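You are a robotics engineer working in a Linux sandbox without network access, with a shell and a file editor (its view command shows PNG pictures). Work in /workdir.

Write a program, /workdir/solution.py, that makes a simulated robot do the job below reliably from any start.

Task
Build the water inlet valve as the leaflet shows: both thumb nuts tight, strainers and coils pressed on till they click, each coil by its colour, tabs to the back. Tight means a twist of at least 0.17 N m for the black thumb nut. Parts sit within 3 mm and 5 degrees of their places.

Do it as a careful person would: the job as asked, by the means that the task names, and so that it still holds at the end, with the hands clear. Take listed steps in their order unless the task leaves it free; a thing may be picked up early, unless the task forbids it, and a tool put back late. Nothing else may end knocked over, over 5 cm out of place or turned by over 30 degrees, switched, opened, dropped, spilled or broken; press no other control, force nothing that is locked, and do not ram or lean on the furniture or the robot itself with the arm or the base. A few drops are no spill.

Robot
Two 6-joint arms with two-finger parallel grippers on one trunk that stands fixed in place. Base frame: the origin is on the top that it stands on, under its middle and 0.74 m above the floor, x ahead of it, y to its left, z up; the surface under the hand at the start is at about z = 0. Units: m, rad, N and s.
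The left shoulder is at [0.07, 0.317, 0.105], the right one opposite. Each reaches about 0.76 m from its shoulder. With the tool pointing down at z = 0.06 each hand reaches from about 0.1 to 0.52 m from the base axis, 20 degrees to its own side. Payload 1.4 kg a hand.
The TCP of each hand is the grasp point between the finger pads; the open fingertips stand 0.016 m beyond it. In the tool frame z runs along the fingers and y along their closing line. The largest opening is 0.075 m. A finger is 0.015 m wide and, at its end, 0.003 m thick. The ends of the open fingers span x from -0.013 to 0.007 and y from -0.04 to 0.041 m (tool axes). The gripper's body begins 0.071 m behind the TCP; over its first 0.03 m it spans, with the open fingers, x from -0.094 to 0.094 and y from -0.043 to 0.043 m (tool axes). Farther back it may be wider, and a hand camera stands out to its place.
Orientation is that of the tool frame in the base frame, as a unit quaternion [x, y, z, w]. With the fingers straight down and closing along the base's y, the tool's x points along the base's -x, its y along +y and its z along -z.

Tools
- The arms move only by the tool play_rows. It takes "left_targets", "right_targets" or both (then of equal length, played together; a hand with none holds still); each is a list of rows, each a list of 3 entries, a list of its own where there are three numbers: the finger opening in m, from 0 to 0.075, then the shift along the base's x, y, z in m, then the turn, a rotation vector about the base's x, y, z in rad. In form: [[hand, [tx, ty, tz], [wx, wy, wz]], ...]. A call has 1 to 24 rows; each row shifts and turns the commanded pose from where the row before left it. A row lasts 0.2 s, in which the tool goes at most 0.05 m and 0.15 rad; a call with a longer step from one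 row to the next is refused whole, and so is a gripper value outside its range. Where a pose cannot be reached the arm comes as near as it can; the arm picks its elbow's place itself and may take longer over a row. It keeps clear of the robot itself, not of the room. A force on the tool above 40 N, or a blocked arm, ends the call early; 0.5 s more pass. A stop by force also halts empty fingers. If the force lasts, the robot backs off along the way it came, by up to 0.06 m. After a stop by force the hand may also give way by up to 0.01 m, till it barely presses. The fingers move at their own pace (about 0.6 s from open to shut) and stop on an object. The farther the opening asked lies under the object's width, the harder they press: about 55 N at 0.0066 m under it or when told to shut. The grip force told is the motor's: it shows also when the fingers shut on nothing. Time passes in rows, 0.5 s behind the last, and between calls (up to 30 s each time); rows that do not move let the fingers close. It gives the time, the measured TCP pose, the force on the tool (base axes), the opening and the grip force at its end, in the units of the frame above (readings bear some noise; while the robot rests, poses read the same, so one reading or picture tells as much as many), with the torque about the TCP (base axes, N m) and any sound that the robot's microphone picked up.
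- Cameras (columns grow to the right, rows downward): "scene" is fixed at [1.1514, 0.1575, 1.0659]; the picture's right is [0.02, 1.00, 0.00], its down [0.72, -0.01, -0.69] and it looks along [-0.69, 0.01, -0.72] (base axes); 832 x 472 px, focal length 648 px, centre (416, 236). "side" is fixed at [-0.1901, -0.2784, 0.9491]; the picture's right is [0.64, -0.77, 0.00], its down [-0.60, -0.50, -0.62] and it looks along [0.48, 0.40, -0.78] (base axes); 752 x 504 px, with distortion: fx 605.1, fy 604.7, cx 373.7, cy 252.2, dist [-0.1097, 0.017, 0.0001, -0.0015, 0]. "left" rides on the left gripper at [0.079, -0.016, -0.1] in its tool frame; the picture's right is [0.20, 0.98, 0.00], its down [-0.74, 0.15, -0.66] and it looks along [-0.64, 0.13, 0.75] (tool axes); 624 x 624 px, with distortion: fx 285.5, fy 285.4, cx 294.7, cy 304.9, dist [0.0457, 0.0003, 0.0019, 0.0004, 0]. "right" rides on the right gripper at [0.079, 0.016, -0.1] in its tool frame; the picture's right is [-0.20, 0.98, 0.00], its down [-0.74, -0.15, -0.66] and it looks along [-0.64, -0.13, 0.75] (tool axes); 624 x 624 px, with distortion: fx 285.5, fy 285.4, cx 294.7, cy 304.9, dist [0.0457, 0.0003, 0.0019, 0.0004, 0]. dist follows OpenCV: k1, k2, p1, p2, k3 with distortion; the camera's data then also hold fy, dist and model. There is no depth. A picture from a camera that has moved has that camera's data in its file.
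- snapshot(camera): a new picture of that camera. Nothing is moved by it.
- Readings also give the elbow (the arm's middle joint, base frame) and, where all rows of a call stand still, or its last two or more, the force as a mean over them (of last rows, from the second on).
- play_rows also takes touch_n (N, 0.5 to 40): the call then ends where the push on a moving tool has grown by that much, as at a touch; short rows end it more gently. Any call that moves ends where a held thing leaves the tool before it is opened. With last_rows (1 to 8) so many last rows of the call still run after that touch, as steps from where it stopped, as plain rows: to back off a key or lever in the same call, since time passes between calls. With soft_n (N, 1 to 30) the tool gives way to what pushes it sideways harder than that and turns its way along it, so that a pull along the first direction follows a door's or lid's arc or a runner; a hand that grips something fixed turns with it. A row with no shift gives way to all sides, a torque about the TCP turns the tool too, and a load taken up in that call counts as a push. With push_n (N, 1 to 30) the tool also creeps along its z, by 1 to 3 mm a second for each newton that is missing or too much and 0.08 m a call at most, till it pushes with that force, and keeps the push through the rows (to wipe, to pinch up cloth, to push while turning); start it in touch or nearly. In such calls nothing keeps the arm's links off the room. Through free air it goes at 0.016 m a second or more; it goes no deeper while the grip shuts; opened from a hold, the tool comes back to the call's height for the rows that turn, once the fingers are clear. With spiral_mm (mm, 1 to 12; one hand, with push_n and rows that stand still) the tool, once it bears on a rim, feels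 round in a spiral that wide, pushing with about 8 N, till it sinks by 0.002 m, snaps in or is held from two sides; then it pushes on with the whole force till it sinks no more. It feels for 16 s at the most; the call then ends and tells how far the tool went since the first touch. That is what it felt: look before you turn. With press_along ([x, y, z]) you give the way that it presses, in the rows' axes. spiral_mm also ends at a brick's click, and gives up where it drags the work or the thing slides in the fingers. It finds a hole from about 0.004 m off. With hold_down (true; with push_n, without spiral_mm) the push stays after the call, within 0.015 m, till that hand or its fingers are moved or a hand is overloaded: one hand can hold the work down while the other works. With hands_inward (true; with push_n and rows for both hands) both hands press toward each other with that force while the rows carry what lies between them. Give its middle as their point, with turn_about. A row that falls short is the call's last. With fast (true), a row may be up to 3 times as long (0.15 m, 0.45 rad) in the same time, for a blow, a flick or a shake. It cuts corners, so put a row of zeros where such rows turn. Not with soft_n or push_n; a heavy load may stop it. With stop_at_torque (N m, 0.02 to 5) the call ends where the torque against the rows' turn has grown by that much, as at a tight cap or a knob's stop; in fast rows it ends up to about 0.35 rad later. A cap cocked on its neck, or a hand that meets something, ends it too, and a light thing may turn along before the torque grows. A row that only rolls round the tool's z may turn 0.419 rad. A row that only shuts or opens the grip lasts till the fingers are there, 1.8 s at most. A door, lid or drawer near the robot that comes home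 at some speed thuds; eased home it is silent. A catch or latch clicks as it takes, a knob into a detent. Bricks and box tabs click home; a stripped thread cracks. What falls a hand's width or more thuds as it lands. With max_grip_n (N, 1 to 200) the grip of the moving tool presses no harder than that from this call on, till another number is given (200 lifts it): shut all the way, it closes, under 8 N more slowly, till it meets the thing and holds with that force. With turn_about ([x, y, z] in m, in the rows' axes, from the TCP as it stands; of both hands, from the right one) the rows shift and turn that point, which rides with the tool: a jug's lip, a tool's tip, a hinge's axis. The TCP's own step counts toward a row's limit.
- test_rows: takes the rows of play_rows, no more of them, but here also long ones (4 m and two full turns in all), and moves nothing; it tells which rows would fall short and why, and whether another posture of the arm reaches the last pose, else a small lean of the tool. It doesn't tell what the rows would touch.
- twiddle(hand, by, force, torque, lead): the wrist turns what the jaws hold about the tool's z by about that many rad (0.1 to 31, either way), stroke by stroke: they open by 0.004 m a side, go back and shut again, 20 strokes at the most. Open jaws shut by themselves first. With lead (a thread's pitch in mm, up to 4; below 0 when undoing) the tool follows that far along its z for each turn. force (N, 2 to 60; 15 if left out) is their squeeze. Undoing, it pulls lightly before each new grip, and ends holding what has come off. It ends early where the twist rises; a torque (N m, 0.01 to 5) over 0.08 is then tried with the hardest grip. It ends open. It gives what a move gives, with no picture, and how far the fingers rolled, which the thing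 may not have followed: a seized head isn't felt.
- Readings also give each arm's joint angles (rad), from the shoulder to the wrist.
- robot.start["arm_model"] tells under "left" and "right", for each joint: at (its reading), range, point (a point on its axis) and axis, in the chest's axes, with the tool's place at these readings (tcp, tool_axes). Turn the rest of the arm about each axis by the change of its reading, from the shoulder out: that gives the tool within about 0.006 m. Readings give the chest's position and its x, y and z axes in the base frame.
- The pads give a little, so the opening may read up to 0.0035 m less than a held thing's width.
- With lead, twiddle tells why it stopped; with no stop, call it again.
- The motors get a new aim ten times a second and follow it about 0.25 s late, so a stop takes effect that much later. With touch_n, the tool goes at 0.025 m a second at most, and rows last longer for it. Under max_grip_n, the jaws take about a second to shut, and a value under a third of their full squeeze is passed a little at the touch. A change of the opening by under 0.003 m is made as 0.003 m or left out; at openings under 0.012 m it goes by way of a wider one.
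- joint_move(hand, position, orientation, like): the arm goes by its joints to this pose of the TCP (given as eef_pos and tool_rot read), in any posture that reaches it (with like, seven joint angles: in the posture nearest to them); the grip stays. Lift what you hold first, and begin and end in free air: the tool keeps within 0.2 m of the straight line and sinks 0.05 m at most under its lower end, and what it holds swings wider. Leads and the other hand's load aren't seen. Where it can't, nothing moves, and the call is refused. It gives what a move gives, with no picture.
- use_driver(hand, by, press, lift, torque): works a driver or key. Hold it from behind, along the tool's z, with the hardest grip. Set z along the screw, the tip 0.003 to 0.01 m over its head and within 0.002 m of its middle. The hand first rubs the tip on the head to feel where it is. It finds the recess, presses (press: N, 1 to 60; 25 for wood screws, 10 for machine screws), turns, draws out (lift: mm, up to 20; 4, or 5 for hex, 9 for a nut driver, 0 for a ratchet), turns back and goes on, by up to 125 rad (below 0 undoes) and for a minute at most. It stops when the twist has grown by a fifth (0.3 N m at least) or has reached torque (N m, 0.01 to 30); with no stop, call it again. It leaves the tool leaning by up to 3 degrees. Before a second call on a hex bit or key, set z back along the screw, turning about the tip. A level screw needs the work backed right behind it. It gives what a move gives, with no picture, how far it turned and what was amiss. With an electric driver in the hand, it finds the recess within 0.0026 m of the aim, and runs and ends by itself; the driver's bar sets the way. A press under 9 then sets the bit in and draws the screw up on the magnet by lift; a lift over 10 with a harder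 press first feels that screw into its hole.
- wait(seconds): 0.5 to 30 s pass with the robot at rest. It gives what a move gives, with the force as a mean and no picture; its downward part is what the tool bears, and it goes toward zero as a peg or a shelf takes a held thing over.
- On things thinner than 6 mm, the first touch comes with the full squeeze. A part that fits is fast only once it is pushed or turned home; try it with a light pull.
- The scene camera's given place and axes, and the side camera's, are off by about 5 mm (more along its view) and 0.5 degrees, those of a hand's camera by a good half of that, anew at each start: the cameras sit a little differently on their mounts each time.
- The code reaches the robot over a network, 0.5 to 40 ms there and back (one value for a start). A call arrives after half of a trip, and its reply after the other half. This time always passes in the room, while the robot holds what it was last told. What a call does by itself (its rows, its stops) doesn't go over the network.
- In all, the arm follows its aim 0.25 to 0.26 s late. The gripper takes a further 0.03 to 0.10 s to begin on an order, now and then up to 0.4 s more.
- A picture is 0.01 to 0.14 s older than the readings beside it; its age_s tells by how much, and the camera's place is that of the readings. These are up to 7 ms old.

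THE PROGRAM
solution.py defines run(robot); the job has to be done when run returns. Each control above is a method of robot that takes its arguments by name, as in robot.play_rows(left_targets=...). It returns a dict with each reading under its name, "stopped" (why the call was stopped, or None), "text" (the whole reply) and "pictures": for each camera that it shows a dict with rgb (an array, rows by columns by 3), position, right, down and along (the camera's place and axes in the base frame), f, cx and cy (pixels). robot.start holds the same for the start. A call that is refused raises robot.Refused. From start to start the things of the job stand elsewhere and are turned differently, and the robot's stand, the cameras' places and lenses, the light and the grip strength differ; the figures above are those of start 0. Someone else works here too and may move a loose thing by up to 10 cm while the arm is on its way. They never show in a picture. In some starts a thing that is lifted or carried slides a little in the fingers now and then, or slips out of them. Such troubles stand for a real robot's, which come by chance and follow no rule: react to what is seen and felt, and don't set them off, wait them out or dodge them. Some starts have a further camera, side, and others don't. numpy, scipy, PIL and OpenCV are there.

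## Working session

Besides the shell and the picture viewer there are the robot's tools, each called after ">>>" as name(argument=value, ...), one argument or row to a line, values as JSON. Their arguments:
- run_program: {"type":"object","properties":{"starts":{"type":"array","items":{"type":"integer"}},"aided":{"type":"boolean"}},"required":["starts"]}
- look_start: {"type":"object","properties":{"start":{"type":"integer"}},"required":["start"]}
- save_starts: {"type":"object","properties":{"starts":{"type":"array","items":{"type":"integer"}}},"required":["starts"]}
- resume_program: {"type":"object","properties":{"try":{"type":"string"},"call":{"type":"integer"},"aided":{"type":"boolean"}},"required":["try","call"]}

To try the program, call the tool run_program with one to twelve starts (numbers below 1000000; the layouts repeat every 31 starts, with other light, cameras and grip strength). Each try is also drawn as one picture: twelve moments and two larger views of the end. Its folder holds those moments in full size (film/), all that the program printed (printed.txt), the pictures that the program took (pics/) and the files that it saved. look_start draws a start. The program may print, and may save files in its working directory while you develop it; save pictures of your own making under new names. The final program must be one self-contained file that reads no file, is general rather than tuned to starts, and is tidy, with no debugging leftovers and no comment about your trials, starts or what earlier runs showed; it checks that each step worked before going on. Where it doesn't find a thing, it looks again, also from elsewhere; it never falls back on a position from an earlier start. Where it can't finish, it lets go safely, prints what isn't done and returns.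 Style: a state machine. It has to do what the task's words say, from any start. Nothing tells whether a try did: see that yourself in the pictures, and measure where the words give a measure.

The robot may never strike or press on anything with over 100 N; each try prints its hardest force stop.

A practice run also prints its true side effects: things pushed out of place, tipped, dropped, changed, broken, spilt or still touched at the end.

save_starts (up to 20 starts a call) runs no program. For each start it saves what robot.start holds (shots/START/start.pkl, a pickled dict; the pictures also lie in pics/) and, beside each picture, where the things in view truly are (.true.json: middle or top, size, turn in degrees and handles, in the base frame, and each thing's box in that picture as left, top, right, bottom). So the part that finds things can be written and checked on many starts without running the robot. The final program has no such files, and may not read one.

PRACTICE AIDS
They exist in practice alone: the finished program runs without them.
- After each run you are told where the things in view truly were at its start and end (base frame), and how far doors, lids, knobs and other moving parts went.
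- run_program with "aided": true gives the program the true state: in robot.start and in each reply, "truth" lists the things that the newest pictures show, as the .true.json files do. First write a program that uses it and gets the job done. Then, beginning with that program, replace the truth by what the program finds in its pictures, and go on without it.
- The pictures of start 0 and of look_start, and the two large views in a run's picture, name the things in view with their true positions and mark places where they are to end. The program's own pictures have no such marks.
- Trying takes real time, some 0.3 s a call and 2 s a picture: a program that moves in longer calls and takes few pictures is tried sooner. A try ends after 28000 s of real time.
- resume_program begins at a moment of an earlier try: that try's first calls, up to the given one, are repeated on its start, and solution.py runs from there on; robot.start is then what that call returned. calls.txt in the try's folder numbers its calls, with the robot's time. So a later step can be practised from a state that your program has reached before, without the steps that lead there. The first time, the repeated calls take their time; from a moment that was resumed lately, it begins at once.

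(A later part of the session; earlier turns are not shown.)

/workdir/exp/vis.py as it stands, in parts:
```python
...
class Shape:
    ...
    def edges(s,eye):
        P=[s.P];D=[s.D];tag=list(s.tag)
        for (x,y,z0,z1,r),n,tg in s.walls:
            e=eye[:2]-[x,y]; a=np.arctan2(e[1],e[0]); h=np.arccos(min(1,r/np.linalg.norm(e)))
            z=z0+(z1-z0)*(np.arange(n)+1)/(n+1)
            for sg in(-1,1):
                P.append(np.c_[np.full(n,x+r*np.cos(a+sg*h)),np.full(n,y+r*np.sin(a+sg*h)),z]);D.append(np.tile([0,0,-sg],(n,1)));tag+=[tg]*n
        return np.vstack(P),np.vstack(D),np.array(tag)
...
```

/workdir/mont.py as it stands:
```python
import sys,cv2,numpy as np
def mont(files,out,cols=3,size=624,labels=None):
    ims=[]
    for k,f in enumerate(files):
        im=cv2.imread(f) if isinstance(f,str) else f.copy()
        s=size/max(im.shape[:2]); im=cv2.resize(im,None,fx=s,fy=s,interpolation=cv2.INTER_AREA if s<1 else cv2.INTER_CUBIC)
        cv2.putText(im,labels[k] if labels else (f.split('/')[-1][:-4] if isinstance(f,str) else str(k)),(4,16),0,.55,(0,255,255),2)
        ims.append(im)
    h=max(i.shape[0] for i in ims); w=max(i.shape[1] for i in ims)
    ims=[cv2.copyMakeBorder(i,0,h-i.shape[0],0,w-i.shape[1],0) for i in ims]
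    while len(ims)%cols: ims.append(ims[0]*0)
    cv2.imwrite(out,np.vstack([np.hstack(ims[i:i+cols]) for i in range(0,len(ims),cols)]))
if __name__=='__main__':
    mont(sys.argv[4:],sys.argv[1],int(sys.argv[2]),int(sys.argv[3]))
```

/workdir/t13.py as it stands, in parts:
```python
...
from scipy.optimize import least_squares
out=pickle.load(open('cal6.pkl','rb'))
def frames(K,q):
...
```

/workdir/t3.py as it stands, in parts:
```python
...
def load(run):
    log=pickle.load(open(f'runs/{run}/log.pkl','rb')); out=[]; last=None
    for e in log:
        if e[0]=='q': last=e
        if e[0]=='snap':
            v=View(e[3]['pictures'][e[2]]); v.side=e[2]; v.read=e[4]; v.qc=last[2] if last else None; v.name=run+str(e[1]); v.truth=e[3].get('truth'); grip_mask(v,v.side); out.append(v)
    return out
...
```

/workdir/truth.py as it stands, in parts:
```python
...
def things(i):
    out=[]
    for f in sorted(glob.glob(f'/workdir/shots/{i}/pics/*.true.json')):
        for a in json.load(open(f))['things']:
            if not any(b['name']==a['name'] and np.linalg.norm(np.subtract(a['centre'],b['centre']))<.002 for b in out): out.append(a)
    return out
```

View /workdir/v/a.png

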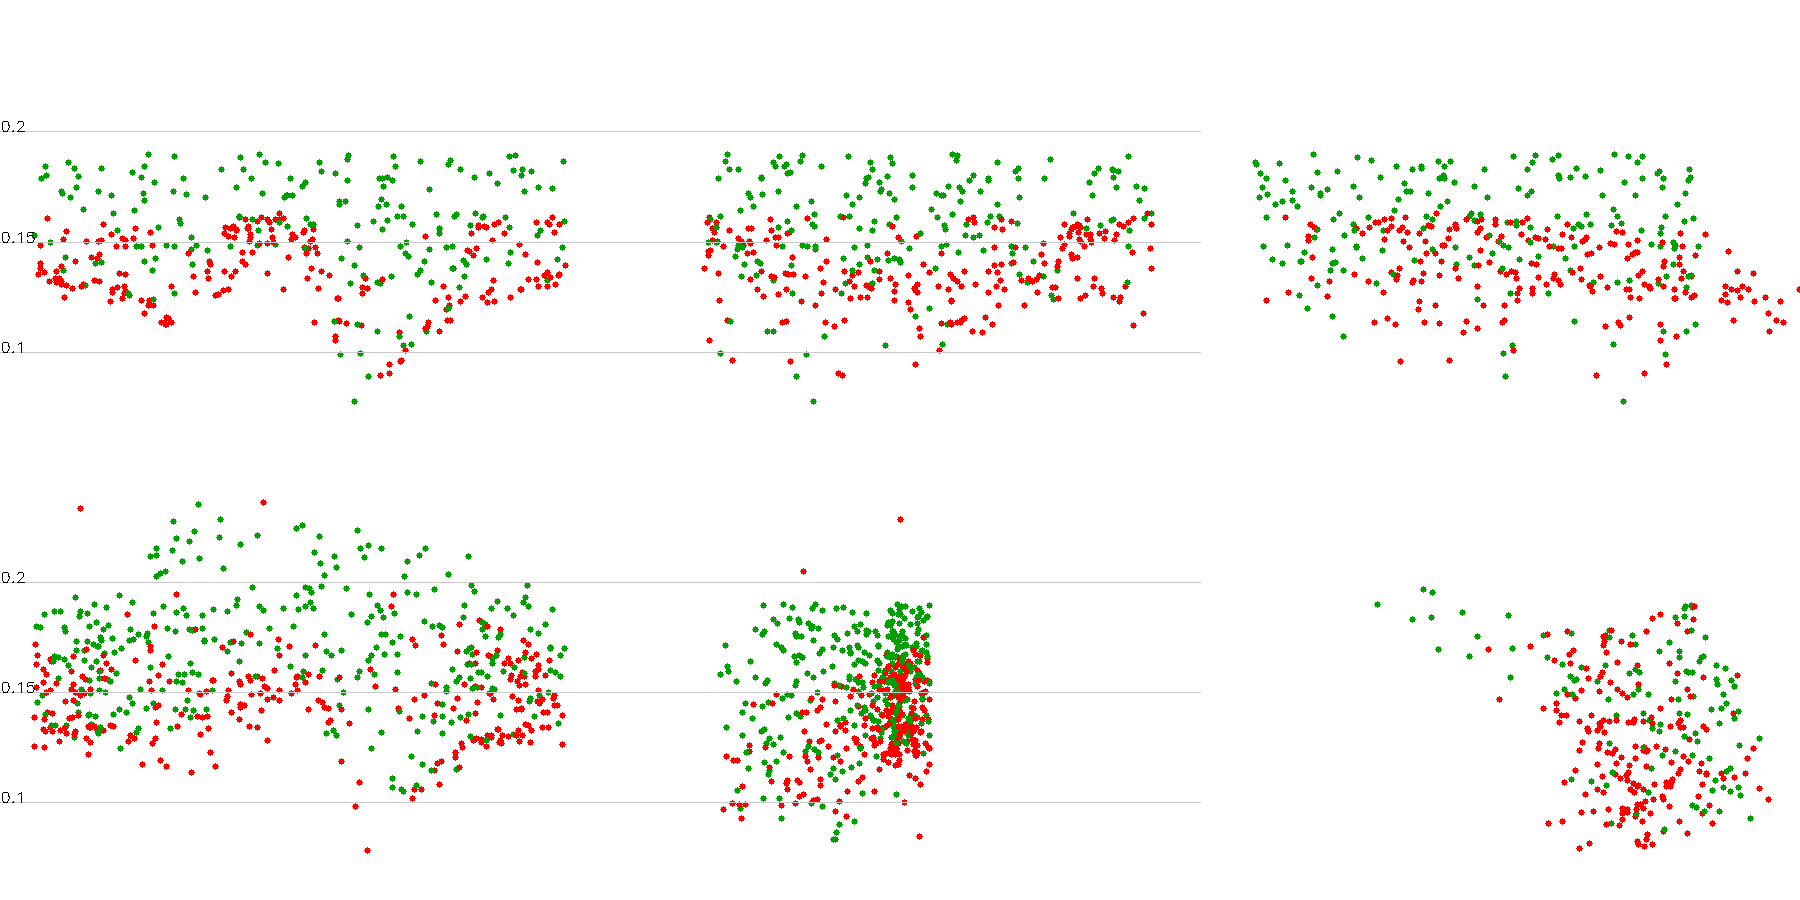

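```bash
cd /workdir && cat > src/a_geometry.py <<'E'
"""Builds the water inlet valve: diaphragms, guide tubes, clamp plate, nuts, strainers, coils.

Things are found in the hand cameras' pictures by fitting outline models.  The arm nearer to the
valve builds; the other one hands over what lies beyond its reach by setting it down between them.
Lengths are metres, except in the shape models, which are written in millimetres.
"""
from dataclasses import dataclass, field

import cv2
import numpy as np
from scipy.optimize import least_squares
from scipy.spatial.transform import Rotation

MM = 1e-3
DEG = np.pi / 180
UP = np.array([0.0, 0.0, 1.0])


class Setback(Exception):
    """A step did not work; the job goes back to looking at how things stand."""


# ---------------------------------------------------------------------------------- geometry

def rot(vector):
    return cv2.Rodrigues(np.array(vector, float))[0]


def rotvec(matrix):
    return Rotation.from_matrix(matrix).as_rotvec()


def pose(rotation=None, position=(0, 0, 0)):
    T = np.eye(4)
    T[:3, 3] = position
    if rotation is not None:
        T[:3, :3] = rotation
    return T


def standing(position, yaw=0.0):
    """The pose of an upright thing."""
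    return pose(rot(UP * yaw), position)


def inv(T):
    return pose(T[:3, :3].T, -T[:3, :3].T @ T[:3, 3])


def apply(T, points):
    return np.asarray(points) @ T[:3, :3].T + T[:3, 3]


def stepped(T, x):
    """T after a turn x[:3] and a shift x[3:], both in its own axes."""
    return T @ pose(rot(x[:3]), x[3:])


def shifted(T, shift):
    return pose(T[:3, :3], T[:3, 3] + shift)


def difference(goal, T):
    """The shift and the turn from T to goal, in the axes that both are given in."""
    return np.r_[goal[:3, 3] - T[:3, 3], rotvec(goal[:3, :3] @ T[:3, :3].T)]


def yaw_of(T):
    return np.arctan2(T[1, 0] - T[0, 1], T[0, 0] + T[1, 1])


def tilt_of(T):
    return np.arccos(np.clip(T[2, 2], -1, 1))


def wrap(angle):
    return (angle + np.pi) % (2 * np.pi) - np.pi


def apart(a, b):
    """The distance between two points as seen from above."""
    return float(np.hypot(a[0] - b[0], a[1] - b[1]))


def pointing_down(heading, lean=0.0):
    """Tool axes with the camera looking toward heading and the fingertips leaning that way."""
    return rot(UP * heading) @ rot([0, -lean, 0]) @ np.diag([-1.0, 1.0, -1.0])


E
cat > src/b_arm.py <<'E'
# -------------------------------------------------------------------------------------- arms

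class Chain:
    """Kinematics of one arm, from the robot's own description of it."""

    JOINTS = [0, 1, 3, 4, 5, 6]
    MASSES = (1.5, 1.0, 0.5, 1.0)  # upper arm, forearm, wrist, gripper

    def __init__(self, start, side):
        model = start["arm_model"][side]
        chest = UP * start["chest position"][2]
        self.rest = np.array(model["at"])[self.JOINTS]
        self.low, self.high = np.array(model["range"])[self.JOINTS].T
        self.points = np.array(model["point"])[self.JOINTS] + chest
        self.axes = np.array(model["axis"])[self.JOINTS]
        self.axes /= np.linalg.norm(self.axes, axis=1)[:, None]
        tool_axes = Rotation.from_matrix(np.transpose(model["tool_axes"])).as_matrix()
        self.tool = pose(tool_axes, model["tcp"] + chest)

    def frames(self, q):
        """The tool's pose, the joints' axes and a point on each of them."""
        R, t, axes, points = np.eye(3), np.zeros(3), [], []
        for axis, point, angle in zip(self.axes, self.points, q - self.rest):
            axes.append(R @ axis)
            points.append(R @ point + t)
            R = R @ rot(axis * angle)
            t = points[-1] - R @ point
        return pose(R, t) @ self.tool, np.array(axes), np.array(points)

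    def pose(self, q):
        return self.frames(q)[0]

    def jacobian(self, q):
        T, axes, points = self.frames(q)
        return T, np.vstack([np.cross(axes, T[:3, 3] - points).T, axes.T])

    def gravity(self, q):
        """The torque of the arm's own weight about each joint."""
        T, axes, p = self.frames(q)
        centres = np.array([p[1] + p[2], p[2] + p[3], 2 * p[4], p[5] + T[:3, 3]]) / 2
        carried = np.array([1, 2, 3, 5]) >= np.arange(6)[:, None]
        levers = ((centres - p[:, None]) * (carried * self.MASSES)[..., None]).sum(1)
        return (axes * np.cross(levers, -9.81 * UP)).sum(1)

    def solve(self, goal, q):
        """The joint angles near q that reach goal, whatever their limits; None if there are none."""
        weight = np.array([1, 1, 1, 0.2, 0.2, 0.2])
        for _ in range(30):
            T, J = self.jacobian(q)
            error, J = weight * difference(goal, T), weight[:, None] * J
            if np.linalg.norm(error) < 2e-5:
                return q
            change = np.linalg.solve(J.T @ J + 1e-5 * np.eye(6), J.T @ error)
            q = q + change * min(1.0, 0.5 / np.abs(change).max())
        return None

    def margin(self, q):
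        return min((q - self.low).min(), (self.high - q).min())


class Arm:
    """One arm: its calibration, its readings and the joint angles that it was last told."""

    STIFFNESS = np.array([80.0, 80.0, 80.0, 10.0, 10.0, 10.0])   # N m per rad
    FRICTION = np.array([0.4, 0.95, 0.95, 0.7, 0.75, 0.6]) * DEG  # how far a joint trails its aim
    PLAY = np.array([0.2, 0.0, 0.0, 0.0, 0.08, 0.08]) * DEG       # gear play, to either side
    FLEX = np.array([0.0, 0.07, 0.07, 0.22, 0.1, 0.0]) * DEG      # unread bending per N m

    def __init__(self, robot, side):
        self.robot, self.side = robot, side
        self.chain = Chain(robot.start, side)
        self.base = self.chain.points[0] * [1, 1, 0]
        self.offset = np.zeros(6)
        self.stand = np.eye(4)
        self.mount = np.eye(4)
        self.kick = 1.25 * np.tile(self.FRICTION, (2, 1))
        self.link = None
        self.read(robot.start)
        self.aim, self.aim_known = self.q, False
        self.opening = min(self.gap, 0.075)

    # Readings and calibration.

    def read(self, reply):
        """Takes the readings from a reply; the tool's pose refines the coarser joint angles."""
        value = lambda name: np.array(reply[f"{self.side}_{name}"], float)
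        self.reply, self.gap, self.force = reply, float(value("finger_gap")), value("wrist_force")
        self.read_pose = pose(Rotation.from_quat(value("tool_rot")).as_matrix(), value("eef_pos"))
        q = value("joint angles")[Chain.JOINTS]
        T, J = self.chain.jacobian(q)
        weight = np.array([10, 10, 10, 1, 1, 1])
        self.q = q + np.linalg.lstsq(np.vstack([weight[:, None] * J, np.eye(6)]),
                                     np.r_[weight * difference(self.read_pose, T), np.zeros(6)],
                                     rcond=None)[0]
        link = self.q if self.link is None else self.link
        self.link = np.clip(link, self.q - self.PLAY, self.q + self.PLAY)

    def bend(self, q):
        return self.offset + self.FLEX * self.chain.gravity(q)

    def pose(self, q=None):
        """Where the tool truly is, now or at the readings q."""
        q = self.link if q is None else q
        return self.stand @ self.chain.pose(q + self.bend(q))

    def azimuth(self, point):
        return np.arctan2(point[1] - self.base[1], point[0] - self.base[0])

    def joints_for(self, goal, near=None):
        """The readings at which the tool truly has this pose, or None."""
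        if near is None:
            azimuth = self.azimuth(goal[:3, 3])
            heading = np.arctan2(-goal[0, 1], goal[1, 1])
            near = np.array([azimuth, 0.44, 1.27, 1.3, 1.57, wrap(azimuth - heading)])
        q = self.chain.solve(inv(self.stand) @ goal, near)
        return None if q is None else q - self.bend(q)

    def reaching(self, goal, near=None):
        """Like joints_for, but the tool leans outward as far as the wrist's limit demands."""
        azimuth = self.azimuth(goal[:3, 3])
        outward = np.array([np.sin(azimuth), -np.cos(azimuth), 0.0])
        for _ in range(8):
            near = self.joints_for(goal, near)
            excess = 0.15 if near is None else near[3] - self.chain.high[3] + 0.07
            if excess < 0.01:
                return near
            goal = pose(rot(outward * 0.7 * excess) @ goal[:3, :3], goal[:3, 3])
        raise Setback("a pose is out of the arm's reach")

    # Paths: lists of joint angles, one for each row.

    def leg(self, a, b, floor=None, pace=1.0):
        """From a to b with a soft start and stop: straight, or round the base and above floor."""
        start, end = self.pose(a), self.pose(b)
        middle = self.pose((a + b) / 2)
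        halves = np.array([difference(middle, start), difference(end, middle)])
        length, turn = (np.linalg.norm(halves[:, k:k + 3], axis=1).sum() for k in (0, 3))
        if length < 0.5 * MM and turn < 0.2 * DEG:
            return [b]
        count = int(np.ceil(max(length / 0.04, turn / 0.125) / pace)) + 2
        speed = np.minimum(np.minimum(np.arange(count), np.arange(count)[::-1]) * 0.35 + 0.3, 1)
        path = []
        for share in np.cumsum(speed)[:-1] / speed.sum():
            q = a + (b - a) * share
            T = self.pose(q)
            if floor is None:
                T[:3, 3] = start[:3, 3] + (end[:3, 3] - start[:3, 3]) * share
            else:
                T[2, 3] = max(T[2, 3], floor)
            path.append(self.reaching(T, q))
        return path + [b]

    def route(self, a, b, height):
        """From a up to height, across, and down to b."""
        over_a, over_b = (self.reaching(shifted(T, UP * max(0.0, height - T[2, 3])), q)
                          for q, T in ((a, self.pose(a)), (b, self.pose(b))))
        return self.leg(a, over_a) + self.leg(over_a, over_b, height) + self.leg(over_b, b)

    def rows(self, path, opening):
        """The rows that lead along a path; steps too long for one row are split."""
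        rows, last = [], self.chain.pose(self.aim)
        for q in path:
            T = self.chain.pose(q)
            step, last = difference(T, last), T
            count = int(max(np.linalg.norm(step[:3]) / 0.049, np.linalg.norm(step[3:]) / 0.148)) + 1
            rows += [[opening, (step[:3] / count).tolist(), (step[3:] / count).tolist()]] * count
        return rows

    def allows(self, path, opening):
        """Whether the robot would follow the path without meeting its limits or itself."""
        sparse = path[::-(len(path) // 24 + 1)][::-1]
        poses = [self.chain.pose(q) for q in [self.aim] + sparse]
        steps = [difference(b, a) for a, b in zip(poses, poses[1:])]
        rows = [[opening, step[:3].tolist(), step[3:].tolist()] for step in steps]
        return "fall short" not in self.robot.test_rows(**{self.side + "_targets": rows})["text"]

    # Motion.

    def play(self, path, **options):
        """Plays a path and tells whether all of it was played."""
        rows = self.rows(path, self.opening)
        heard = ""
        for first in range(0, len(rows), 24):
            reply = self.robot.play_rows(**{self.side + "_targets": rows[first:first + 24]}, **options)
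            self.read(reply)
            self.heard = heard = heard + reply["text"]
            if reply["stopped"] or "out of reach" in reply["text"]:
                self.aim, self.aim_known = self.q, False
                return False
        self.aim = path[-1]
        return True

    def anchor(self):
        """Gives the arm a known aim again by telling it to go where it is; needs free air."""
        T = self.chain.pose(self.q)
        aim = self.q
        self.read(self.robot.joint_move(hand=self.side, position=T[:3, 3].tolist(),
                                        orientation=Rotation.from_matrix(T[:3, :3]).as_quat().tolist()))
        self.aim, self.aim_known = aim, True

    def follow(self, path, still=0):
        """Plays a path with each joint's aim ahead of it by its friction, and ends at rest."""
        led, lead, last = [], np.zeros(6), self.q
        for q in path:
            lead = np.clip(lead + 8 * (q - last), -self.FRICTION, self.FRICTION)
            led.append(np.clip(q + 0.85 * lead, self.chain.low + 0.005, self.chain.high - 0.005))
            last = q
        return self.play(led + [led[-1]] + [path[-1]] * (1 + still))

    def line(self, goal, pace=0.5, still=0):
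        return self.follow(self.leg(self.q, self.reaching(goal, self.q), pace=pace), still)

    def nudge(self, change):
        """Moves joints by fractions of a degree, with a short kick over their friction."""
        way, joints = (change > 0).astype(int), np.arange(6)
        start = self.q
        kicked = start + np.sign(change) * self.kick[way, joints] + 1.1 * change
        if not self.play([kicked, kicked, start + change]):
            return False
        missing = np.abs(change) - np.sign(change) * (self.q - start)
        learnt = self.kick[way, joints] + np.where(change, np.clip(0.6 * missing, -0.2 * DEG, 0.2 * DEG), 0)
        self.kick[way, joints] = np.clip(learnt, 0.4 * self.FRICTION, 2.5 * self.FRICTION)
        return True

    def settle(self, goal, across=0.8 * MM, upward=0.8 * MM, turn=1.0 * DEG, tries=14):
        """Brings the tool to goal within the tolerances; the wrist takes up the last errors."""
        for _ in range(tries):
            error = difference(goal, self.pose())
            J = self.chain.jacobian(self.link + self.offset)[1]
            size = error / [across, across, upward, turn, turn, turn]
            if max(np.hypot(*size[:2]), abs(size[2]), np.hypot(*size[3:5]), abs(size[5])) < 1:
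                return True
            full = np.linalg.solve(J, error)
            moving = np.abs(full) > 0.4 * turn
            moving[1] |= abs(size[2]) > 0.8 or moving[2]
            moving[3:5] = True
            weight = 1 / np.array([across, across, upward, 2 * turn, 2 * turn, turn])
            change = np.zeros(6)
            change[moving] = np.linalg.lstsq(weight[:, None] * J[:, moving], weight * error, rcond=None)[0]
            change[np.linalg.norm(weight[:, None] * J * change, axis=0) < 0.45] = 0
            change += np.where(change, np.sign(change) * self.PLAY + self.link - self.q, 0)
            if not change.any() or not self.nudge(change):
                break
        return False

    def bearing(self, q, force):
        """The aim at which the tool, held at the readings q, presses straight down with force."""
        J = self.chain.jacobian(q + self.offset)[1]
        return q - J[2] * force / self.STIFFNESS

    def grip(self, opening, **options):
        self.opening = float(np.clip(opening, 0.0, 0.075))
        return self.play([self.aim], **options)


E
python3 - <<'E'
import pickle
s=pickle.load(open('/workdir/shots/0/start.pkl','rb'))
print([k for k in s]); print({k:(v if k!='rgb' else v.shape) for k,v in s['pictures']['left'].items()})
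E
```

```text
['stopped', 'text', 't', 'left_eef_pos', 'left_tool_rot', 'left_wrist_force', 'left_ft_torque', 'left_finger_gap', 'left_gripper_force', 'left_joint angles', 'left_elbow', 'right_eef_pos', 'right_tool_rot', 'right_wrist_force', 'right_ft_torque', 'right_finger_gap', 'right_gripper_force', 'right_joint angles', 'right_elbow', 'chest position', 'chest axes', 'pictures', 'arm_model']
{'position': array([0.0813, 0.5228, 0.226 ]), 'right': array([-0.2113,  0.9774, -0.0029]), 'down': array([0.7471, 0.1634, 0.6443]), 'along': array([ 0.6302,  0.134 , -0.7647]), 'f': 285.5, 'cx': 294.7, 'cy': 304.9, 'fy': 285.4, 'dist': array([0.0457, 0.0003, 0.0019, 0.0004, 0.    ]), 'model': 'radial', 'age_s': 0.027, 'rgb': (624, 624, 3)}
```

```bash
cd /workdir && cat > src/c_vision.py <<'E'
# ------------------------------------------------------------------------ pictures and outlines

class View:
    """A picture, its lens, where the camera stood and which pixels the gripper hides."""

    def __init__(self, picture):
        self.rgb = np.asarray(picture["rgb"])
        self.image = cv2.GaussianBlur(self.rgb.astype(np.float32), (0, 0), 0.7)
        self.focal = np.array([picture["f"], picture.get("fy", picture["f"])])
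        self.centre = np.array([picture["cx"], picture["cy"]]) - 0.5
        self.dist = np.array(picture.get("dist", np.zeros(5)), float)
        axes = np.transpose([picture["right"], picture["down"], picture["along"]])
        self.camera = pose(Rotation.from_matrix(axes).as_matrix(), picture["position"])
        self.hidden = np.zeros(self.rgb.shape[:2], np.uint8)

    def project(self, points):
        p = apply(inv(self.camera), points)
        x, y = (np.clip(p[..., k] / np.maximum(p[..., 2], 1e-3), -1.8, 1.8) for k in (0, 1))
        k1, k2, p1, p2, k3 = self.dist
        r = x * x + y * y
        gain = 1 + r * (k1 + r * (k2 + r * k3))
        return np.stack([x * gain + 2 * p1 * x * y + p2 * (r + 2 * x * x),
                         y * gain + p1 * (r + 2 * y * y) + 2 * p2 * x * y], -1) * self.focal + self.centre

    def at_height(self, pixel, height):
        """The point at that height which a pixel shows."""
        lens = np.array([[self.focal[0], 0, self.centre[0]], [0, self.focal[1], self.centre[1]], [0, 0, 1]])
        flat = cv2.undistortPoints(np.array(pixel, float).reshape(1, 1, 2), lens, self.dist).ravel()
        ray = self.camera[:3, :3] @ np.r_[flat, 1]
        return self.camera[:3, 3] + ray * (height - self.camera[2, 3]) / min(ray[2], -1e-3)

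    def sees(self, pixels):
        rows, columns = self.hidden.shape
        x, y = np.rint(pixels[..., 0]).astype(int), np.rint(pixels[..., 1]).astype(int)
        inside = (x >= 3) & (x < columns - 3) & (y >= 3) & (y < rows - 3)
        return inside & (self.hidden[np.clip(y, 0, rows - 1), np.clip(x, 0, columns - 1)] == 0)

    def sample(self, pixels):
        pixels = pixels.astype(np.float32)
        return cv2.remap(self.image, pixels[..., 0], pixels[..., 1], cv2.INTER_CUBIC,
                         borderMode=cv2.BORDER_REPLICATE)

    def hide(self, hulls, T):
        """Marks the pixels behind convex bodies, given by their corners in the frame T."""
        for corners in hulls:
            outline = cv2.convexHull(np.rint(self.project(apply(T, corners))).astype(np.int32))
            cv2.fillConvexPoly(self.hidden, outline, 1)
            cv2.polylines(self.hidden, [outline], True, 1, 5)


class Shape:
    """A thing's sharp edges, and the upright cylinders and boxes that it consists of."""

    def __init__(self):
        self.points, self.tangents = np.zeros((0, 3)), np.zeros((0, 3))
        self.cylinders, self.boxes, self.walls = [], [], []

    def edge(self, points, tangents):
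        self.points = np.vstack([self.points, points * MM])
        self.tangents = np.vstack([self.tangents, tangents])

    def circle(self, x, y, z, radius):
        count = int(10 + 1.8 * radius)
        angle = (np.arange(count) + 0.5) * 2 * np.pi / count
        cos, sin = np.cos(angle), np.sin(angle)
        self.edge(np.c_[x + radius * cos, y + radius * sin, z + 0 * cos], np.c_[-sin, cos, 0 * cos])

    def line(self, a, b, count):
        step = np.subtract(b, a).astype(float)
        self.edge(a + np.outer(np.arange(1, count + 1) / (count + 1), step),
                  np.tile(step / np.linalg.norm(step), (count, 1)))

    def rectangle(self, x0, x1, y0, y1, z, spacing=7):
        corners = [(x0, y0, z), (x1, y0, z), (x1, y1, z), (x0, y1, z), (x0, y0, z)]
        for a, b in zip(corners, corners[1:]):
            self.line(a, b, int(apart(a, b) / spacing) + 1)

    def cylinder(self, x, y, z0, z1, radius, bore=0.0, wall=0):
        """A solid; wall is the number of points on each of its two upright outlines."""
        self.cylinders.append(np.array([x, y, z0, z1, radius, bore]) * MM)
        if wall:
            self.walls.append((self.cylinders[-1], wall))

    def box(self, x0, x1, y0, y1, z0, z1):
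        self.boxes.append(np.array([[x0, y0, z0], [x1, y1, z1]]) * MM)

    def absorb(self, other, position):
        """Adds the solids of another shape that stands, unturned, at position."""
        x, y, z = position
        self.cylinders += [cylinder + [x, y, z, z, 0, 0] for cylinder in other.cylinders]
        self.boxes += [box + position for box in other.boxes]

    def hulls(self):
        """The corners of each solid."""
        angle = np.arange(16) * np.pi / 8
        hulls = [np.vstack([np.c_[x + r * np.cos(angle), y + r * np.sin(angle), z + 0 * angle] for z in (z0, z1)])
                 for x, y, z0, z1, r, _ in self.cylinders]
        return hulls + [np.array(np.meshgrid(*box.T)).reshape(3, -1).T for box in self.boxes]

    def distance(self, points):
        """From each point to the nearest solid; negative inside."""
        excesses = [np.maximum(low - points, points - high) for low, high in self.boxes]
        for x, y, z0, z1, radius, bore in self.cylinders:
            r = np.hypot(points[:, 0] - x, points[:, 1] - y)
            excesses.append(np.c_[np.maximum(r - radius, bore - r if bore else -1),
                                  np.maximum(z0 - points[:, 2], points[:, 2] - z1)])
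        return np.min([np.linalg.norm(np.maximum(e, 0), axis=1) + np.minimum(e.max(1), 0) for e in excesses], 0)

    def hides(self, points, eye, skin=0.2 * MM):
        """Which points a solid hides from the eye."""
        way = eye - points
        way[np.abs(way) < 1e-9] = 1e-9
        level = (way[:, :2] ** 2).sum(1)
        hidden = np.zeros(len(points), bool)
        for x, y, z0, z1, radius, bore in self.cylinders:
            ends = (np.array([[z0 + skin], [z1 - skin]]) - points[:, 2]) / way[:, 2]
            enter, leave = np.maximum(ends.min(0), 0), np.minimum(ends.max(0), 1)
            off = points[:, :2] - [x, y]
            nearest = np.clip(-(off * way[:, :2]).sum(1) / level, enter, leave)
            r = np.linalg.norm(off + np.array([nearest, enter, leave])[..., None] * way[:, :2], axis=2)
            hidden |= (leave > enter) & (r[0] < radius - skin) & (r[1:].max(0) > bore + skin)
        for low, high in self.boxes:
            ends = np.array([low + skin - points, high - skin - points]) / way
            hidden |= np.maximum(ends.min(0).max(1), 0) < np.minimum(ends.max(0).min(1), 1)
        return hidden

    def outline(self, view, T):
        """The edge points that the view shows: in the shape's frame, as pixels, and their normals."""
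        eye = apply(inv(T), view.camera[:3, 3])
        points, tangents = [self.points], [self.tangents]
        for (x, y, z0, z1, radius, _), count in self.walls:
            toward = np.arctan2(eye[1] - y, eye[0] - x)
            spread = np.arccos(min(1.0, radius / apart(eye, (x, y))))
            z = np.linspace(z0, z1, count + 2)[1:-1]
            for angle in (toward - spread, toward + spread):
                points.append(np.c_[x + radius * np.cos(angle) + 0 * z, y + radius * np.sin(angle) + 0 * z, z])
                tangents.append(np.tile(UP, (count, 1)))
        points, tangents = np.vstack(points), np.vstack(tangents)
        pixels = view.project(apply(T, points))
        along = view.project(apply(T, points + 1e-4 * tangents)) - pixels
        along /= np.linalg.norm(along, axis=1)[:, None] + 1e-12
        shown = view.sees(pixels) & ~self.hides(points, eye)
        return points[shown], pixels[shown], np.c_[-along[:, 1], along[:, 0]][shown]


def edge_profiles(view, pixels, normals, reach):
    """Offsets along the normals, in half pixels, with the step of colour at each of them."""
    offsets = np.arange(-reach - 1, reach + 1.01, 0.5)
    grid = pixels[:, None] + offsets[:, None] * normals[:, None]
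    along = np.c_[normals[:, 1], -normals[:, 0]][:, None]
    colours = (view.sample(grid) + view.sample(grid + along) + view.sample(grid - along)) / 3
    return offsets[1:-1], colours[:, 2:] - colours[:, :-2]


def nearest_edges(view, pixels, normals, width):
    """How far along its normal each pixel's edge lies, and how distinct that edge is (0 to 1)."""
    offsets, steps = edge_profiles(view, pixels, normals, int(2.5 * width + 1))
    slope = np.linalg.norm(steps, axis=2) / np.sqrt(3)
    inner = slope[:, 1:-1]
    peaks = (inner >= slope[:, :-2]) & (inner > slope[:, 2:])
    merit = np.where(peaks, inner / (inner + 6) * np.exp(-0.5 * (offsets[1:-1] / width) ** 2), 0)
    index, best = np.arange(len(slope)), merit.argmax(1)
    a, b, c = (slope[index, best + k] for k in range(3))
    offset = offsets[best + 1] + 0.5 * np.clip(0.5 * (a - c) / np.minimum(a - 2 * b + c, -1e-6), -0.5, 0.5)
    brighter = steps[index, best + 1].mean(1)
    offset += GLOW * brighter / (np.abs(brighter) + 10)
    return offset, np.where(merit[index, best] > 0, b * b / (b * b + 25), 0)


GLOW = 0.0  # pixels by which a bright face seems to spread into a dark one


@dataclass
class Fit:
    pose: np.ndarray
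    quality: float  # the share of the outline that lies on edges
    count: int      # outline points in view


def fit(view, shape, guess, spread, pivot=(0, 0, 0), widths=(3, 2, 1.5, 1, 1), start=None):
    """Moves a shape onto the picture's edges.

    spread holds the doubts about guess: three turns about pivot and three shifts, in its own axes.
    """
    place = lambda x: stepped(guess @ pose(None, pivot), x) @ pose(None, np.negative(pivot))
    x = np.zeros(6) if start is None else start
    prior = np.asarray(spread, float) ** -2
    for width in widths:
        points, pixels, normals = shape.outline(view, place(x))
        if len(points) < 12:
            return Fit(guess, 0.0, len(points))
        offset, weight = nearest_edges(view, pixels, normals, width)
        J = np.stack([((view.project(apply(place(x + 1e-5 * e), points)) - pixels) * normals).sum(1) / 1e-5
                      for e in np.eye(6)], 1)
        change = np.zeros(6)
        for _ in range(4):
            w = 3 * weight / (1 + ((offset - J @ change) / (0.4 * width)) ** 2)
            change = np.linalg.solve(J.T @ (J * w[:, None]) + np.diag(prior), J.T @ (w * offset) - prior * x)
        x = x + change
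    return Fit(place(x), float((weight * (np.abs(offset - J @ change) < 0.8)).mean()), len(points))


def edge_maps(image, blur):
    """Eight pictures that tell how clear an edge across each of eight directions is."""
    gx, gy = cv2.Sobel(image, -1, 1, 0) / 8, cv2.Sobel(image, -1, 0, 1) / 8
    mean = np.full((1, 3), 1 / 3, np.float32)
    xx, xy, yy = (cv2.transform(product, mean) for product in (gx * gx, gx * gy, gy * gy))
    scale = (np.sqrt(xx + yy) + 4) ** 2
    maps = []
    for angle in np.arange(8, dtype=np.float32) * np.float32(np.pi / 8):
        cos, sin = np.cos(angle), np.sin(angle)
        share = np.maximum(cos * cos * xx + 2 * cos * sin * xy + sin * sin * yy, 0) / scale
        maps.append(cv2.GaussianBlur(share * np.sqrt(share), (0, 0), blur))
    return maps


def direction_bins(normals):
    return np.rint(np.arctan2(normals[:, 1], normals[:, 0]) * 8 / np.pi).astype(int) % 8


def best_shift(view, pixels, normals, reach):
    """The shift of an outline, up to reach pixels, that lays it best on edges, and its score."""
    if not hasattr(view, "maps"):
        view.maps = [np.pad(edges * (view.hidden == 0), 80) for edges in edge_maps(view.image, 1.5)]
    total = np.zeros((2 * reach + 1, 2 * reach + 1), np.float32)
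    for (x, y), k in zip(np.rint(pixels).astype(int) + 80 - reach, direction_bins(normals)):
        total += view.maps[k][y:y + 2 * reach + 1, x:x + 2 * reach + 1]
    y, x = np.unravel_index(total.argmax(), total.shape)
    return np.array([x, y]) - reach, total.max() / (len(pixels) + 10)


def snap(view, shape, guesses, reach):
    """The guess, shifted level, whose outline lies best on edges; None if none is in view."""
    best, best_score = None, 0.0
    for guess in guesses:
        points, pixels, normals = shape.outline(view, guess)
        if len(points) < 12:
            continue
        shift, score = best_shift(view, pixels, normals, reach)
        if score > best_score:
            middle = apply(guess, points.mean(0))
            moved = view.at_height(view.project(middle) + shift, middle[2]) - middle
            best, best_score = shifted(guess, moved), score
    return best


E
cat > src/d_models.py <<'E'
# ------------------------------------------------------------------------------------- shapes
# The valve's frame: x along the row of bowls from HOT to COLD, y toward the back, z up from the top.

BOWLS, POSTS, PORTS = (-46, 0, 46), (-88, 88), (-23, 23)
ROW, PORT_ROW = 15, -28.2


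def valve_shape():
    shape = Shape()
    shape.box(-110, 110, -54, 54, 0, 8.8)
    shape.rectangle(-109.3, 109.3, -53.7, 53.7, 8.8)
    shape.rectangle(-66.2, 66.2, -53, -42.9, 9.1)
    shape.box(-71.8, 71.8, -8, 37.8, 8.8, 30)
    shape.rectangle(-71.8, 71.8, -8, 37.8, 30)
    for x in BOWLS:
        shape.cylinder(x, ROW, 30, 41, 21.6, 14.84)
        for z, radius in ((41, 21.6), (41, 14.84), (31, 3.7)):
            shape.circle(x, ROW, z, radius)
        shape.box(x - 6, x + 6, 37, 55, 15, 27)
    for x in PORTS:
        shape.cylinder(x, PORT_ROW, 8.8, 33.2, 13.27, 8.94)
        shape.circle(x, PORT_ROW, 33.2, 13.27)
        shape.circle(x, PORT_ROW, 33.2, 8.94)
    for x in POSTS:
        shape.cylinder(x, ROW, 8.8, 51, 6)
        shape.cylinder(x, ROW, 51, 65, 2.3)
        for y in (-42, 42):
            shape.circle(np.sign(x) * 97.8, y, 9.5, 2.7)
    return shape


def drum(shape, z0, z1, radius, bore=0.0, wall=3):
    """Adds a cylinder on the axis with all its outlines."""
    shape.cylinder(0, 0, z0, z1, radius, bore, wall)
    shape.circle(0, 0, z0, radius)
    shape.circle(0, 0, z1, radius)


def diaphragm_shape():
    shape = Shape()
    drum(shape, 0, 3.1, 14.5, wall=0)
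    drum(shape, 3.1, 11.5, 6.25)
    shape.cylinder(0, 0, 11.5, 13.5, 4.5)
    return shape


def tube_shape():
    shape = Shape()
    drum(shape, 0, 13.9, 14.5)
    drum(shape, 13.9, 44.4, 5.95, wall=8)
    shape.cylinder(0, 0, 44.4, 46.1, 4.5)
    shape.circle(0, 0, 46.1, 4.5)
    return shape


def plate_shape():
    shape = Shape()
    shape.box(-102, 102, -19, 19, 0, 4)
    shape.rectangle(-102, 102, -19, 19, 4)
    shape.rectangle(-102, 102, -19, 19, 0)
    for x in BOWLS + POSTS:
        shape.circle(x, 0, 4, 6.75 if x in BOWLS else 3.2)
    return shape


def nut_shape():
    shape = Shape()
    shape.cylinder(0, 0, 0, 4, 7)
    drum(shape, 4.1, 13, 12.1)
    shape.circle(0, 0, 13, 2.55)
    return shape


def strainer_shape():
    shape = Shape()
    shape.cylinder(0, 0, 0, 9.3, 8)
    drum(shape, 9.3, 17.4, 12.25)
    shape.circle(0, 0, 17.8, 9)
    return shape


def coil_shape():
    """The tabs point along y."""
    shape = Shape()
    drum(shape, 0, 28.7, 15.9, wall=6)
    shape.circle(0, 0, 29, 12)
    shape.circle(0, 0, 29, 6.25)
    shape.box(-8.5, 8.5, 12, 22.5, 8.3, 25.6)
    for z in (8.3, 25.6):
        shape.line((-8.5, 22.5, z), (8.5, 22.5, z), 6)
    for side in (-1, 1):
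        shape.line((8.5 * side, 22.5, 8.3), (8.5 * side, 22.5, 25.6), 4)
        for z in (8.3, 25.6):
            shape.line((8.5 * side, 14, z), (8.5 * side, 22.5, z), 3)
        shape.box(4.5 * side - 3.1, 4.5 * side + 3.1, 22.5, 31, 16.6, 17.1)
        shape.line((1.4 * side, 31, 17.1), (7.6 * side, 31, 17.1), 3)
        for x in (1.4, 7.6):
            shape.line((x * side, 22.5, 17.1), (x * side, 31, 17.1), 3)
    return shape


# The gripper, in the tool's frame.  Each cut across a finger: z, back x, front x, thickness.
FINGER_CUTS = np.array([(15.6, -4.8, 6.4, 2.5), (2.4, -16.5, 6.8, 4.5), (-12.8, -27.5, 7.2, 6.9),
                        (-27.4, -37.3, 7.5, 12.7), (-53.6, -55.0, 8.2, 23.0)])
TIP = 15.6 * MM


def finger_cut(cut, gap, side):
    z, back, front, thickness = cut
    return np.array([(x, side * (gap / MM / 2 + t), z) for x in (back, front) for t in (0, thickness)]) * MM


def gripper_hulls(gap):
    """Convex bodies that cover what a hand camera shows of its own gripper."""
    hulls = [np.vstack([finger_cut(a, gap, side), finger_cut(b, gap, side)])
             for side in (-1, 1) for a, b in zip(FINGER_CUTS, FINGER_CUTS[1:])]
    return hulls + [np.array(np.meshgrid((-90, 12), (-75, 75), (-110, -50))).reshape(3, -1).T * MM]


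def finger_points(gap):
    """Points on the fingers' skin, for keeping them clear of things."""
    points = []
    for z in np.r_[np.arange(15.6, -30, -4), -38, -46, -53.6]:
        back, front, thickness = (np.interp(-z, -FINGER_CUTS[:, 0], FINGER_CUTS[:, k]) for k in (1, 2, 3))
        points += [(x, side * (gap / MM / 2 + t), z) for side in (-1, 1) for t in (0, thickness)
                   for x in np.linspace(back, front, int((front - back) / 6) + 2)]
    return np.array(points) * MM


def finger_shape(gap):
    """The fingers' edges that the hand camera shows clearly."""
    shape = Shape()
    inner = [(5.37, 0, 15.63), (-4.82, 0, 15.58), (-16.55, 0, 2.43), (-37.31, 0, -27.4)]
    outer = [(5.37, 0, 15.63), (6.41, 2.42, 15.55), (7.21, 6.86, -12.76), (8.17, 22.96, -53.57)]
    for side in (-1, 1):
        for corners, counts in ((inner, (6, 12, 12)), (outer, (2, 14, 16))):
            corners = [(x, side * (gap / MM / 2 + t), z) for x, t, z in corners]
            for a, b, count in zip(corners, corners[1:], counts):
                shape.line(a, b, count)
    return shape


E
cat > lib.py <<'E'
import glob,pickle,sys,os
for _f in sorted(glob.glob('/workdir/src/*.py')): exec(compile(open(_f).read(),_f,'exec'))
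np.set_printoptions(precision=3,suppress=True,linewidth=170)
from mont import mont
def draw(view,shape,T,s=3,im=None,col=(0,255,0)):
    P,px,n=shape.outline(view,T)
    if im is None: im=cv2.resize(view.rgb[:,:,::-1],None,fx=s,fy=s,interpolation=cv2.INTER_CUBIC)
    for p in px: cv2.circle(im,tuple(np.rint((p+.5)*s-.5).astype(int).tolist()),1,col,-1)
    return im
E
cat > t21.py <<'E'
exec(open('lib.py').read())
log=pickle.load(open('runs/005_start6/log.pkl','rb')); ims=[]
for e in log:
    if e[0]=='snap' and e[1]=='open':
        s=e[2]; r=e[4]; v=View(e[3]['pictures'][s]); gap=r[s+'_finger_gap']; T=pose(Rotation.from_quat(r[s+'_tool_rot']).as_matrix(),r[s+'_eef_pos'])
        f=fit(v,finger_shape(gap),T,[.004]*3+[.002]*3,pivot=apply(inv(T),v.camera[:3,3]),widths=(8,6,5,4,3,2,1.5,1,1)); print(s,gap,round(f.quality,2),difference(inv(T)@f.pose,np.eye(4))*1e3)
        v.hide(gripper_hulls(gap),f.pose); im=np.clip(v.rgb[:,:,::-1]*1.6,0,255).astype(np.uint8); c,_=cv2.findContours(v.hidden,cv2.RETR_LIST,cv2.CHAIN_APPROX_NONE); cv2.drawContours(im,c,-1,(0,255,0),1); ims.append(im)
mont([ims[i] for i in(0,2,4,6,8,10)],'v/a.png',3,624)
E
python3 t21.py
```

```text
left 0.075 0.92 [ 3.13   1.425  0.397 -1.93   3.726 -0.885]
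left 0.05 0.88 [ 3.271  1.475  0.196 -2.515  1.732 -2.288]
left 0.038 0.85 [ 3.458  1.422 -0.104 -3.198 -0.013 -2.727]
left 0.0251 0.68 [ 3.652  1.301 -0.252 -4.372 -0.508 -3.48 ]
left 0.012 0.67 [ 4.885  0.937 -1.798 -5.503 -3.99  -5.947]
left 0.0 0.45 [-0.435  2.181  4.032 -3.256 -5.711 -0.718]
right 0.075 0.93 [-1.599  0.771  0.536  0.65   3.912 -1.361]
right 0.05 0.92 [-1.177  0.787 -0.041  1.743  1.068  1.385]
right 0.038 0.9 [-1.301  1.231 -0.371  1.521 -1.754  1.834]
right 0.0251 0.81 [-1.235  1.203 -0.43   3.219 -3.205  2.321]
right 0.012 0.76 [ 0.225  1.412 -2.124  4.439 -5.066  3.605]
right 0.0 0.47 [-4.289  0.723  2.022  2.606 -6.902 -0.673]
```

View /workdir/v/a.png

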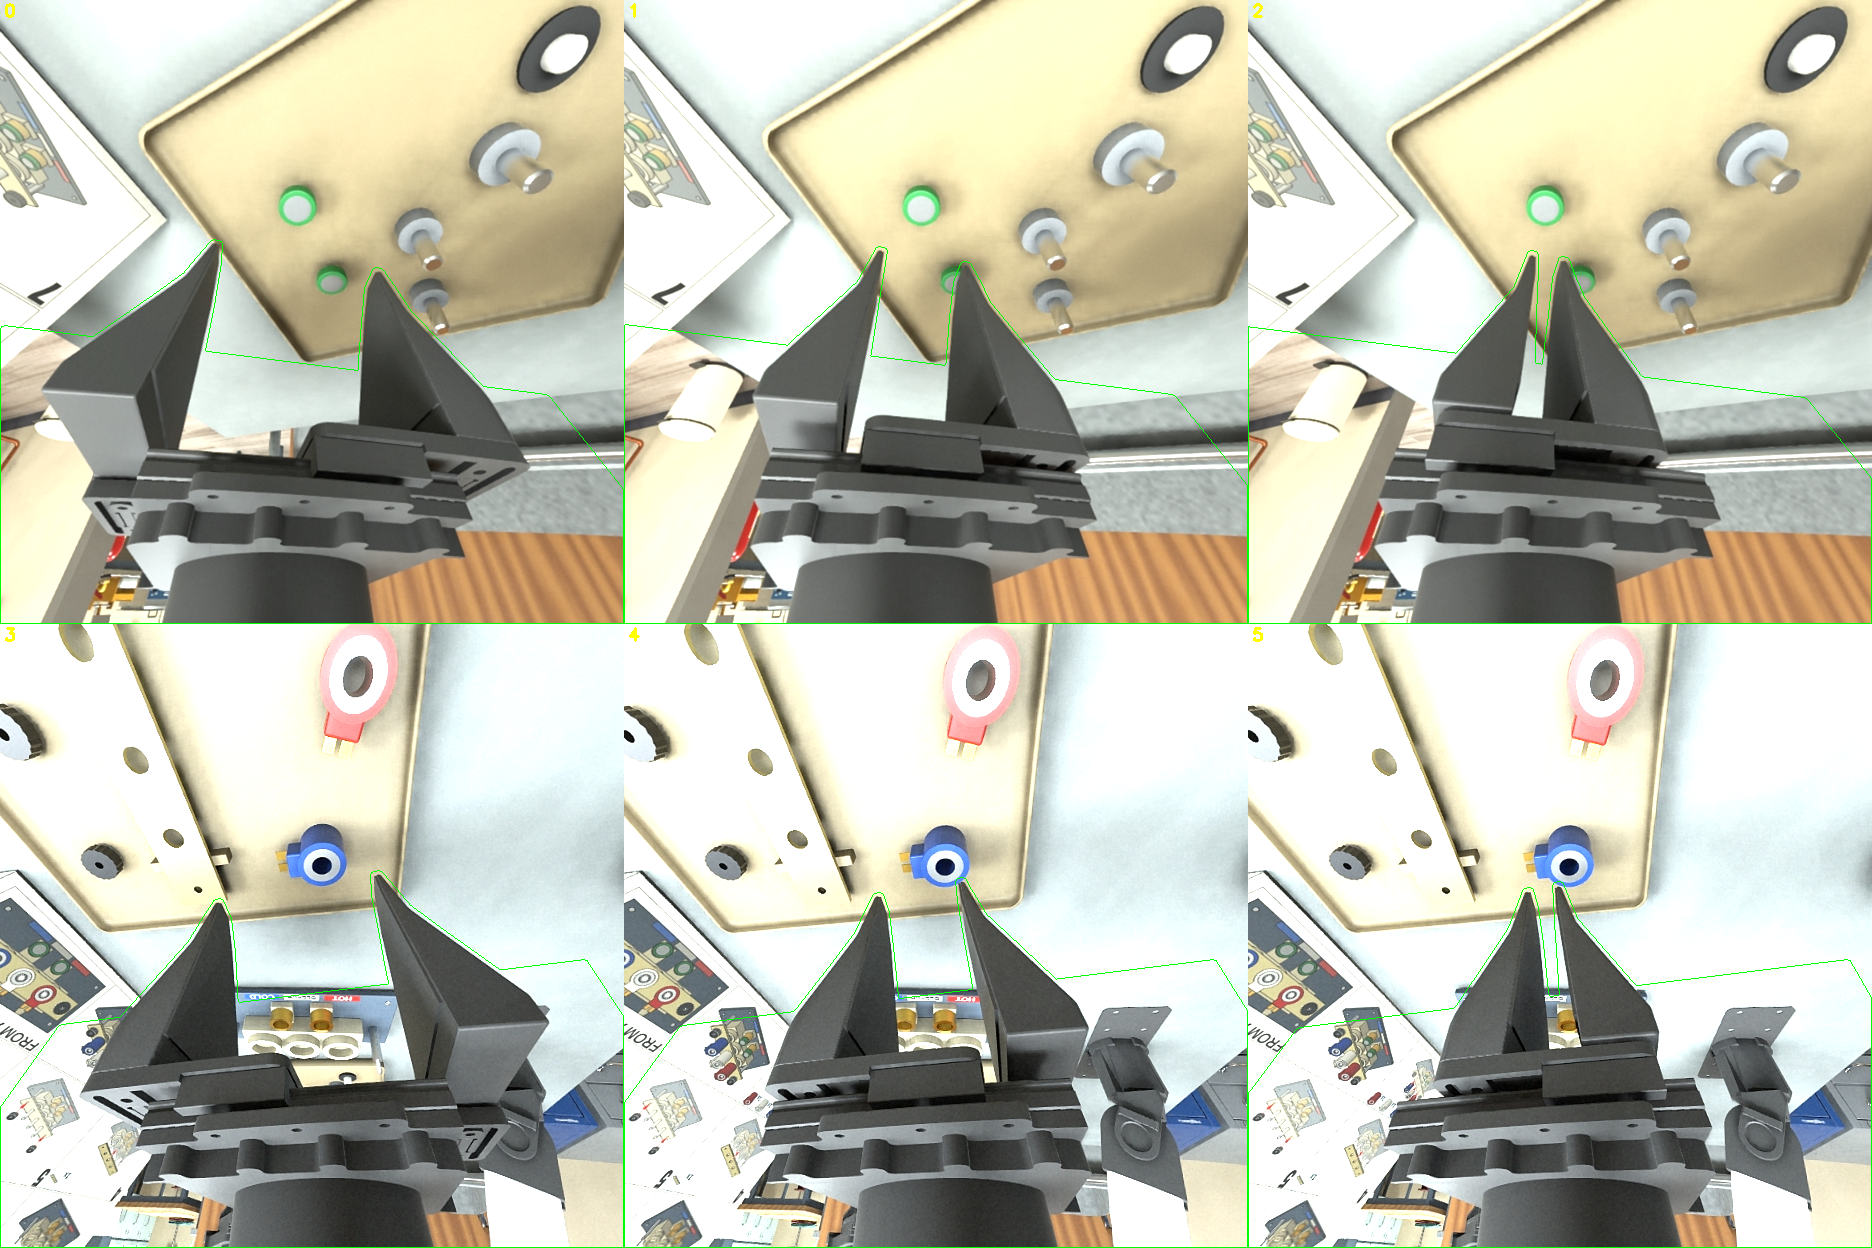

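```bash
cd /workdir && sed -i 's/np.meshgrid((-90, 12), (-75, 75), (-110, -50))/np.meshgrid((-90, 8), (-75, 75), (-110, -59))/' src/d_models.py && cat > t22.py <<'E'
exec(open('lib.py').read())
S=valve_shape(); out=pickle.load(open('cal6.pkl','rb'))
for st in(11,23,25):
    log=[e for e in pickle.load(open(f'runs/006_start{st}/log.pkl','rb')) if e[0]=='snap'][:56]; O=[o for o in out if o['st']==st]
    for side in('left','right'):
        X=[];Y=[]
        for e,o in zip(log,O):
            if e[2]!=side or o['fit']<.6: continue
            v=View(e[3]['pictures'][side]); v.hide(gripper_hulls(.075),v.camera@inv(o['M']))
            f=fit(v,S,v.camera@o['T'],[.02]*3+[.005]*3,widths=(1.5,1,1))
            P,px,n=S.outline(v,f.pose); off,w=nearest_edges(v,px,n,1); oo,stp=edge_profiles(v,px,n,2); b=stp[np.arange(len(px)),np.clip(np.rint((off+2)*2).astype(int),0,8)].mean(1)
            ok=(w>.7)&(np.abs(off)<.8); d=np.linalg.norm(apply(f.pose,P)-v.camera[:3,3],axis=1)
            X+=list(zip(b[ok],d[ok])); Y+=list(off[ok])
        X=np.array(X);Y=np.array(Y); s=np.sign(X[:,0])*Y; a=np.abs(X[:,0])
        print(st,side,'rms',Y.std().round(3),'by contrast',[s[(a>l)&(a<h)].mean().round(2) for l,h in((5,10),(10,20),(20,35),(35,99))],'by dist',[s[(X[:,1]>l)&(X[:,1]<h)&(a>15)].mean().round(2) for l,h in((.1,.22),(.22,.28),(.28,.6))],'max step',np.percentile(a,95).round())
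E
python3 t22.py 2>&1 | grep -v -i -e warn -e ret
```

```text
11 left rms 0.258 by contrast [np.float64(0.08), np.float64(0.1), np.float64(0.09), np.float64(0.01)] by dist [np.float64(0.1), np.float64(0.04), np.float64(0.0)] max step 56.0
11 right rms 0.244 by contrast [np.float64(-0.02), np.float64(-0.01), np.float64(0.03), np.float64(0.03)] by dist [np.float64(0.0), np.float64(0.06), np.float64(0.01)] max step 66.0
23 left rms 0.251 by contrast [np.float64(0.02), np.float64(0.0), np.float64(0.01), np.float64(-0.07)] by dist [np.float64(0.05), np.float64(-0.02), np.float64(-0.06)] max step 58.0
23 right rms 0.247 by contrast [np.float64(0.03), np.float64(0.03), np.float64(0.01), np.float64(-0.07)] by dist [np.float64(0.01), np.float64(-0.04), np.float64(-0.05)] max step 57.0
25 left rms 0.251 by contrast [np.float64(0.04), np.float64(0.04), np.float64(0.08), np.float64(0.02)] by dist [np.float64(0.1), np.float64(0.04), np.float64(0.0)] max step 71.0
25 right rms 0.25 by contrast [np.float64(0.05), np.float64(0.01), np.float64(0.01), np.float64(-0.06)] by dist [np.float64(0.02), np.float64(0.02), np.float64(-0.04)] max step 59.0
```

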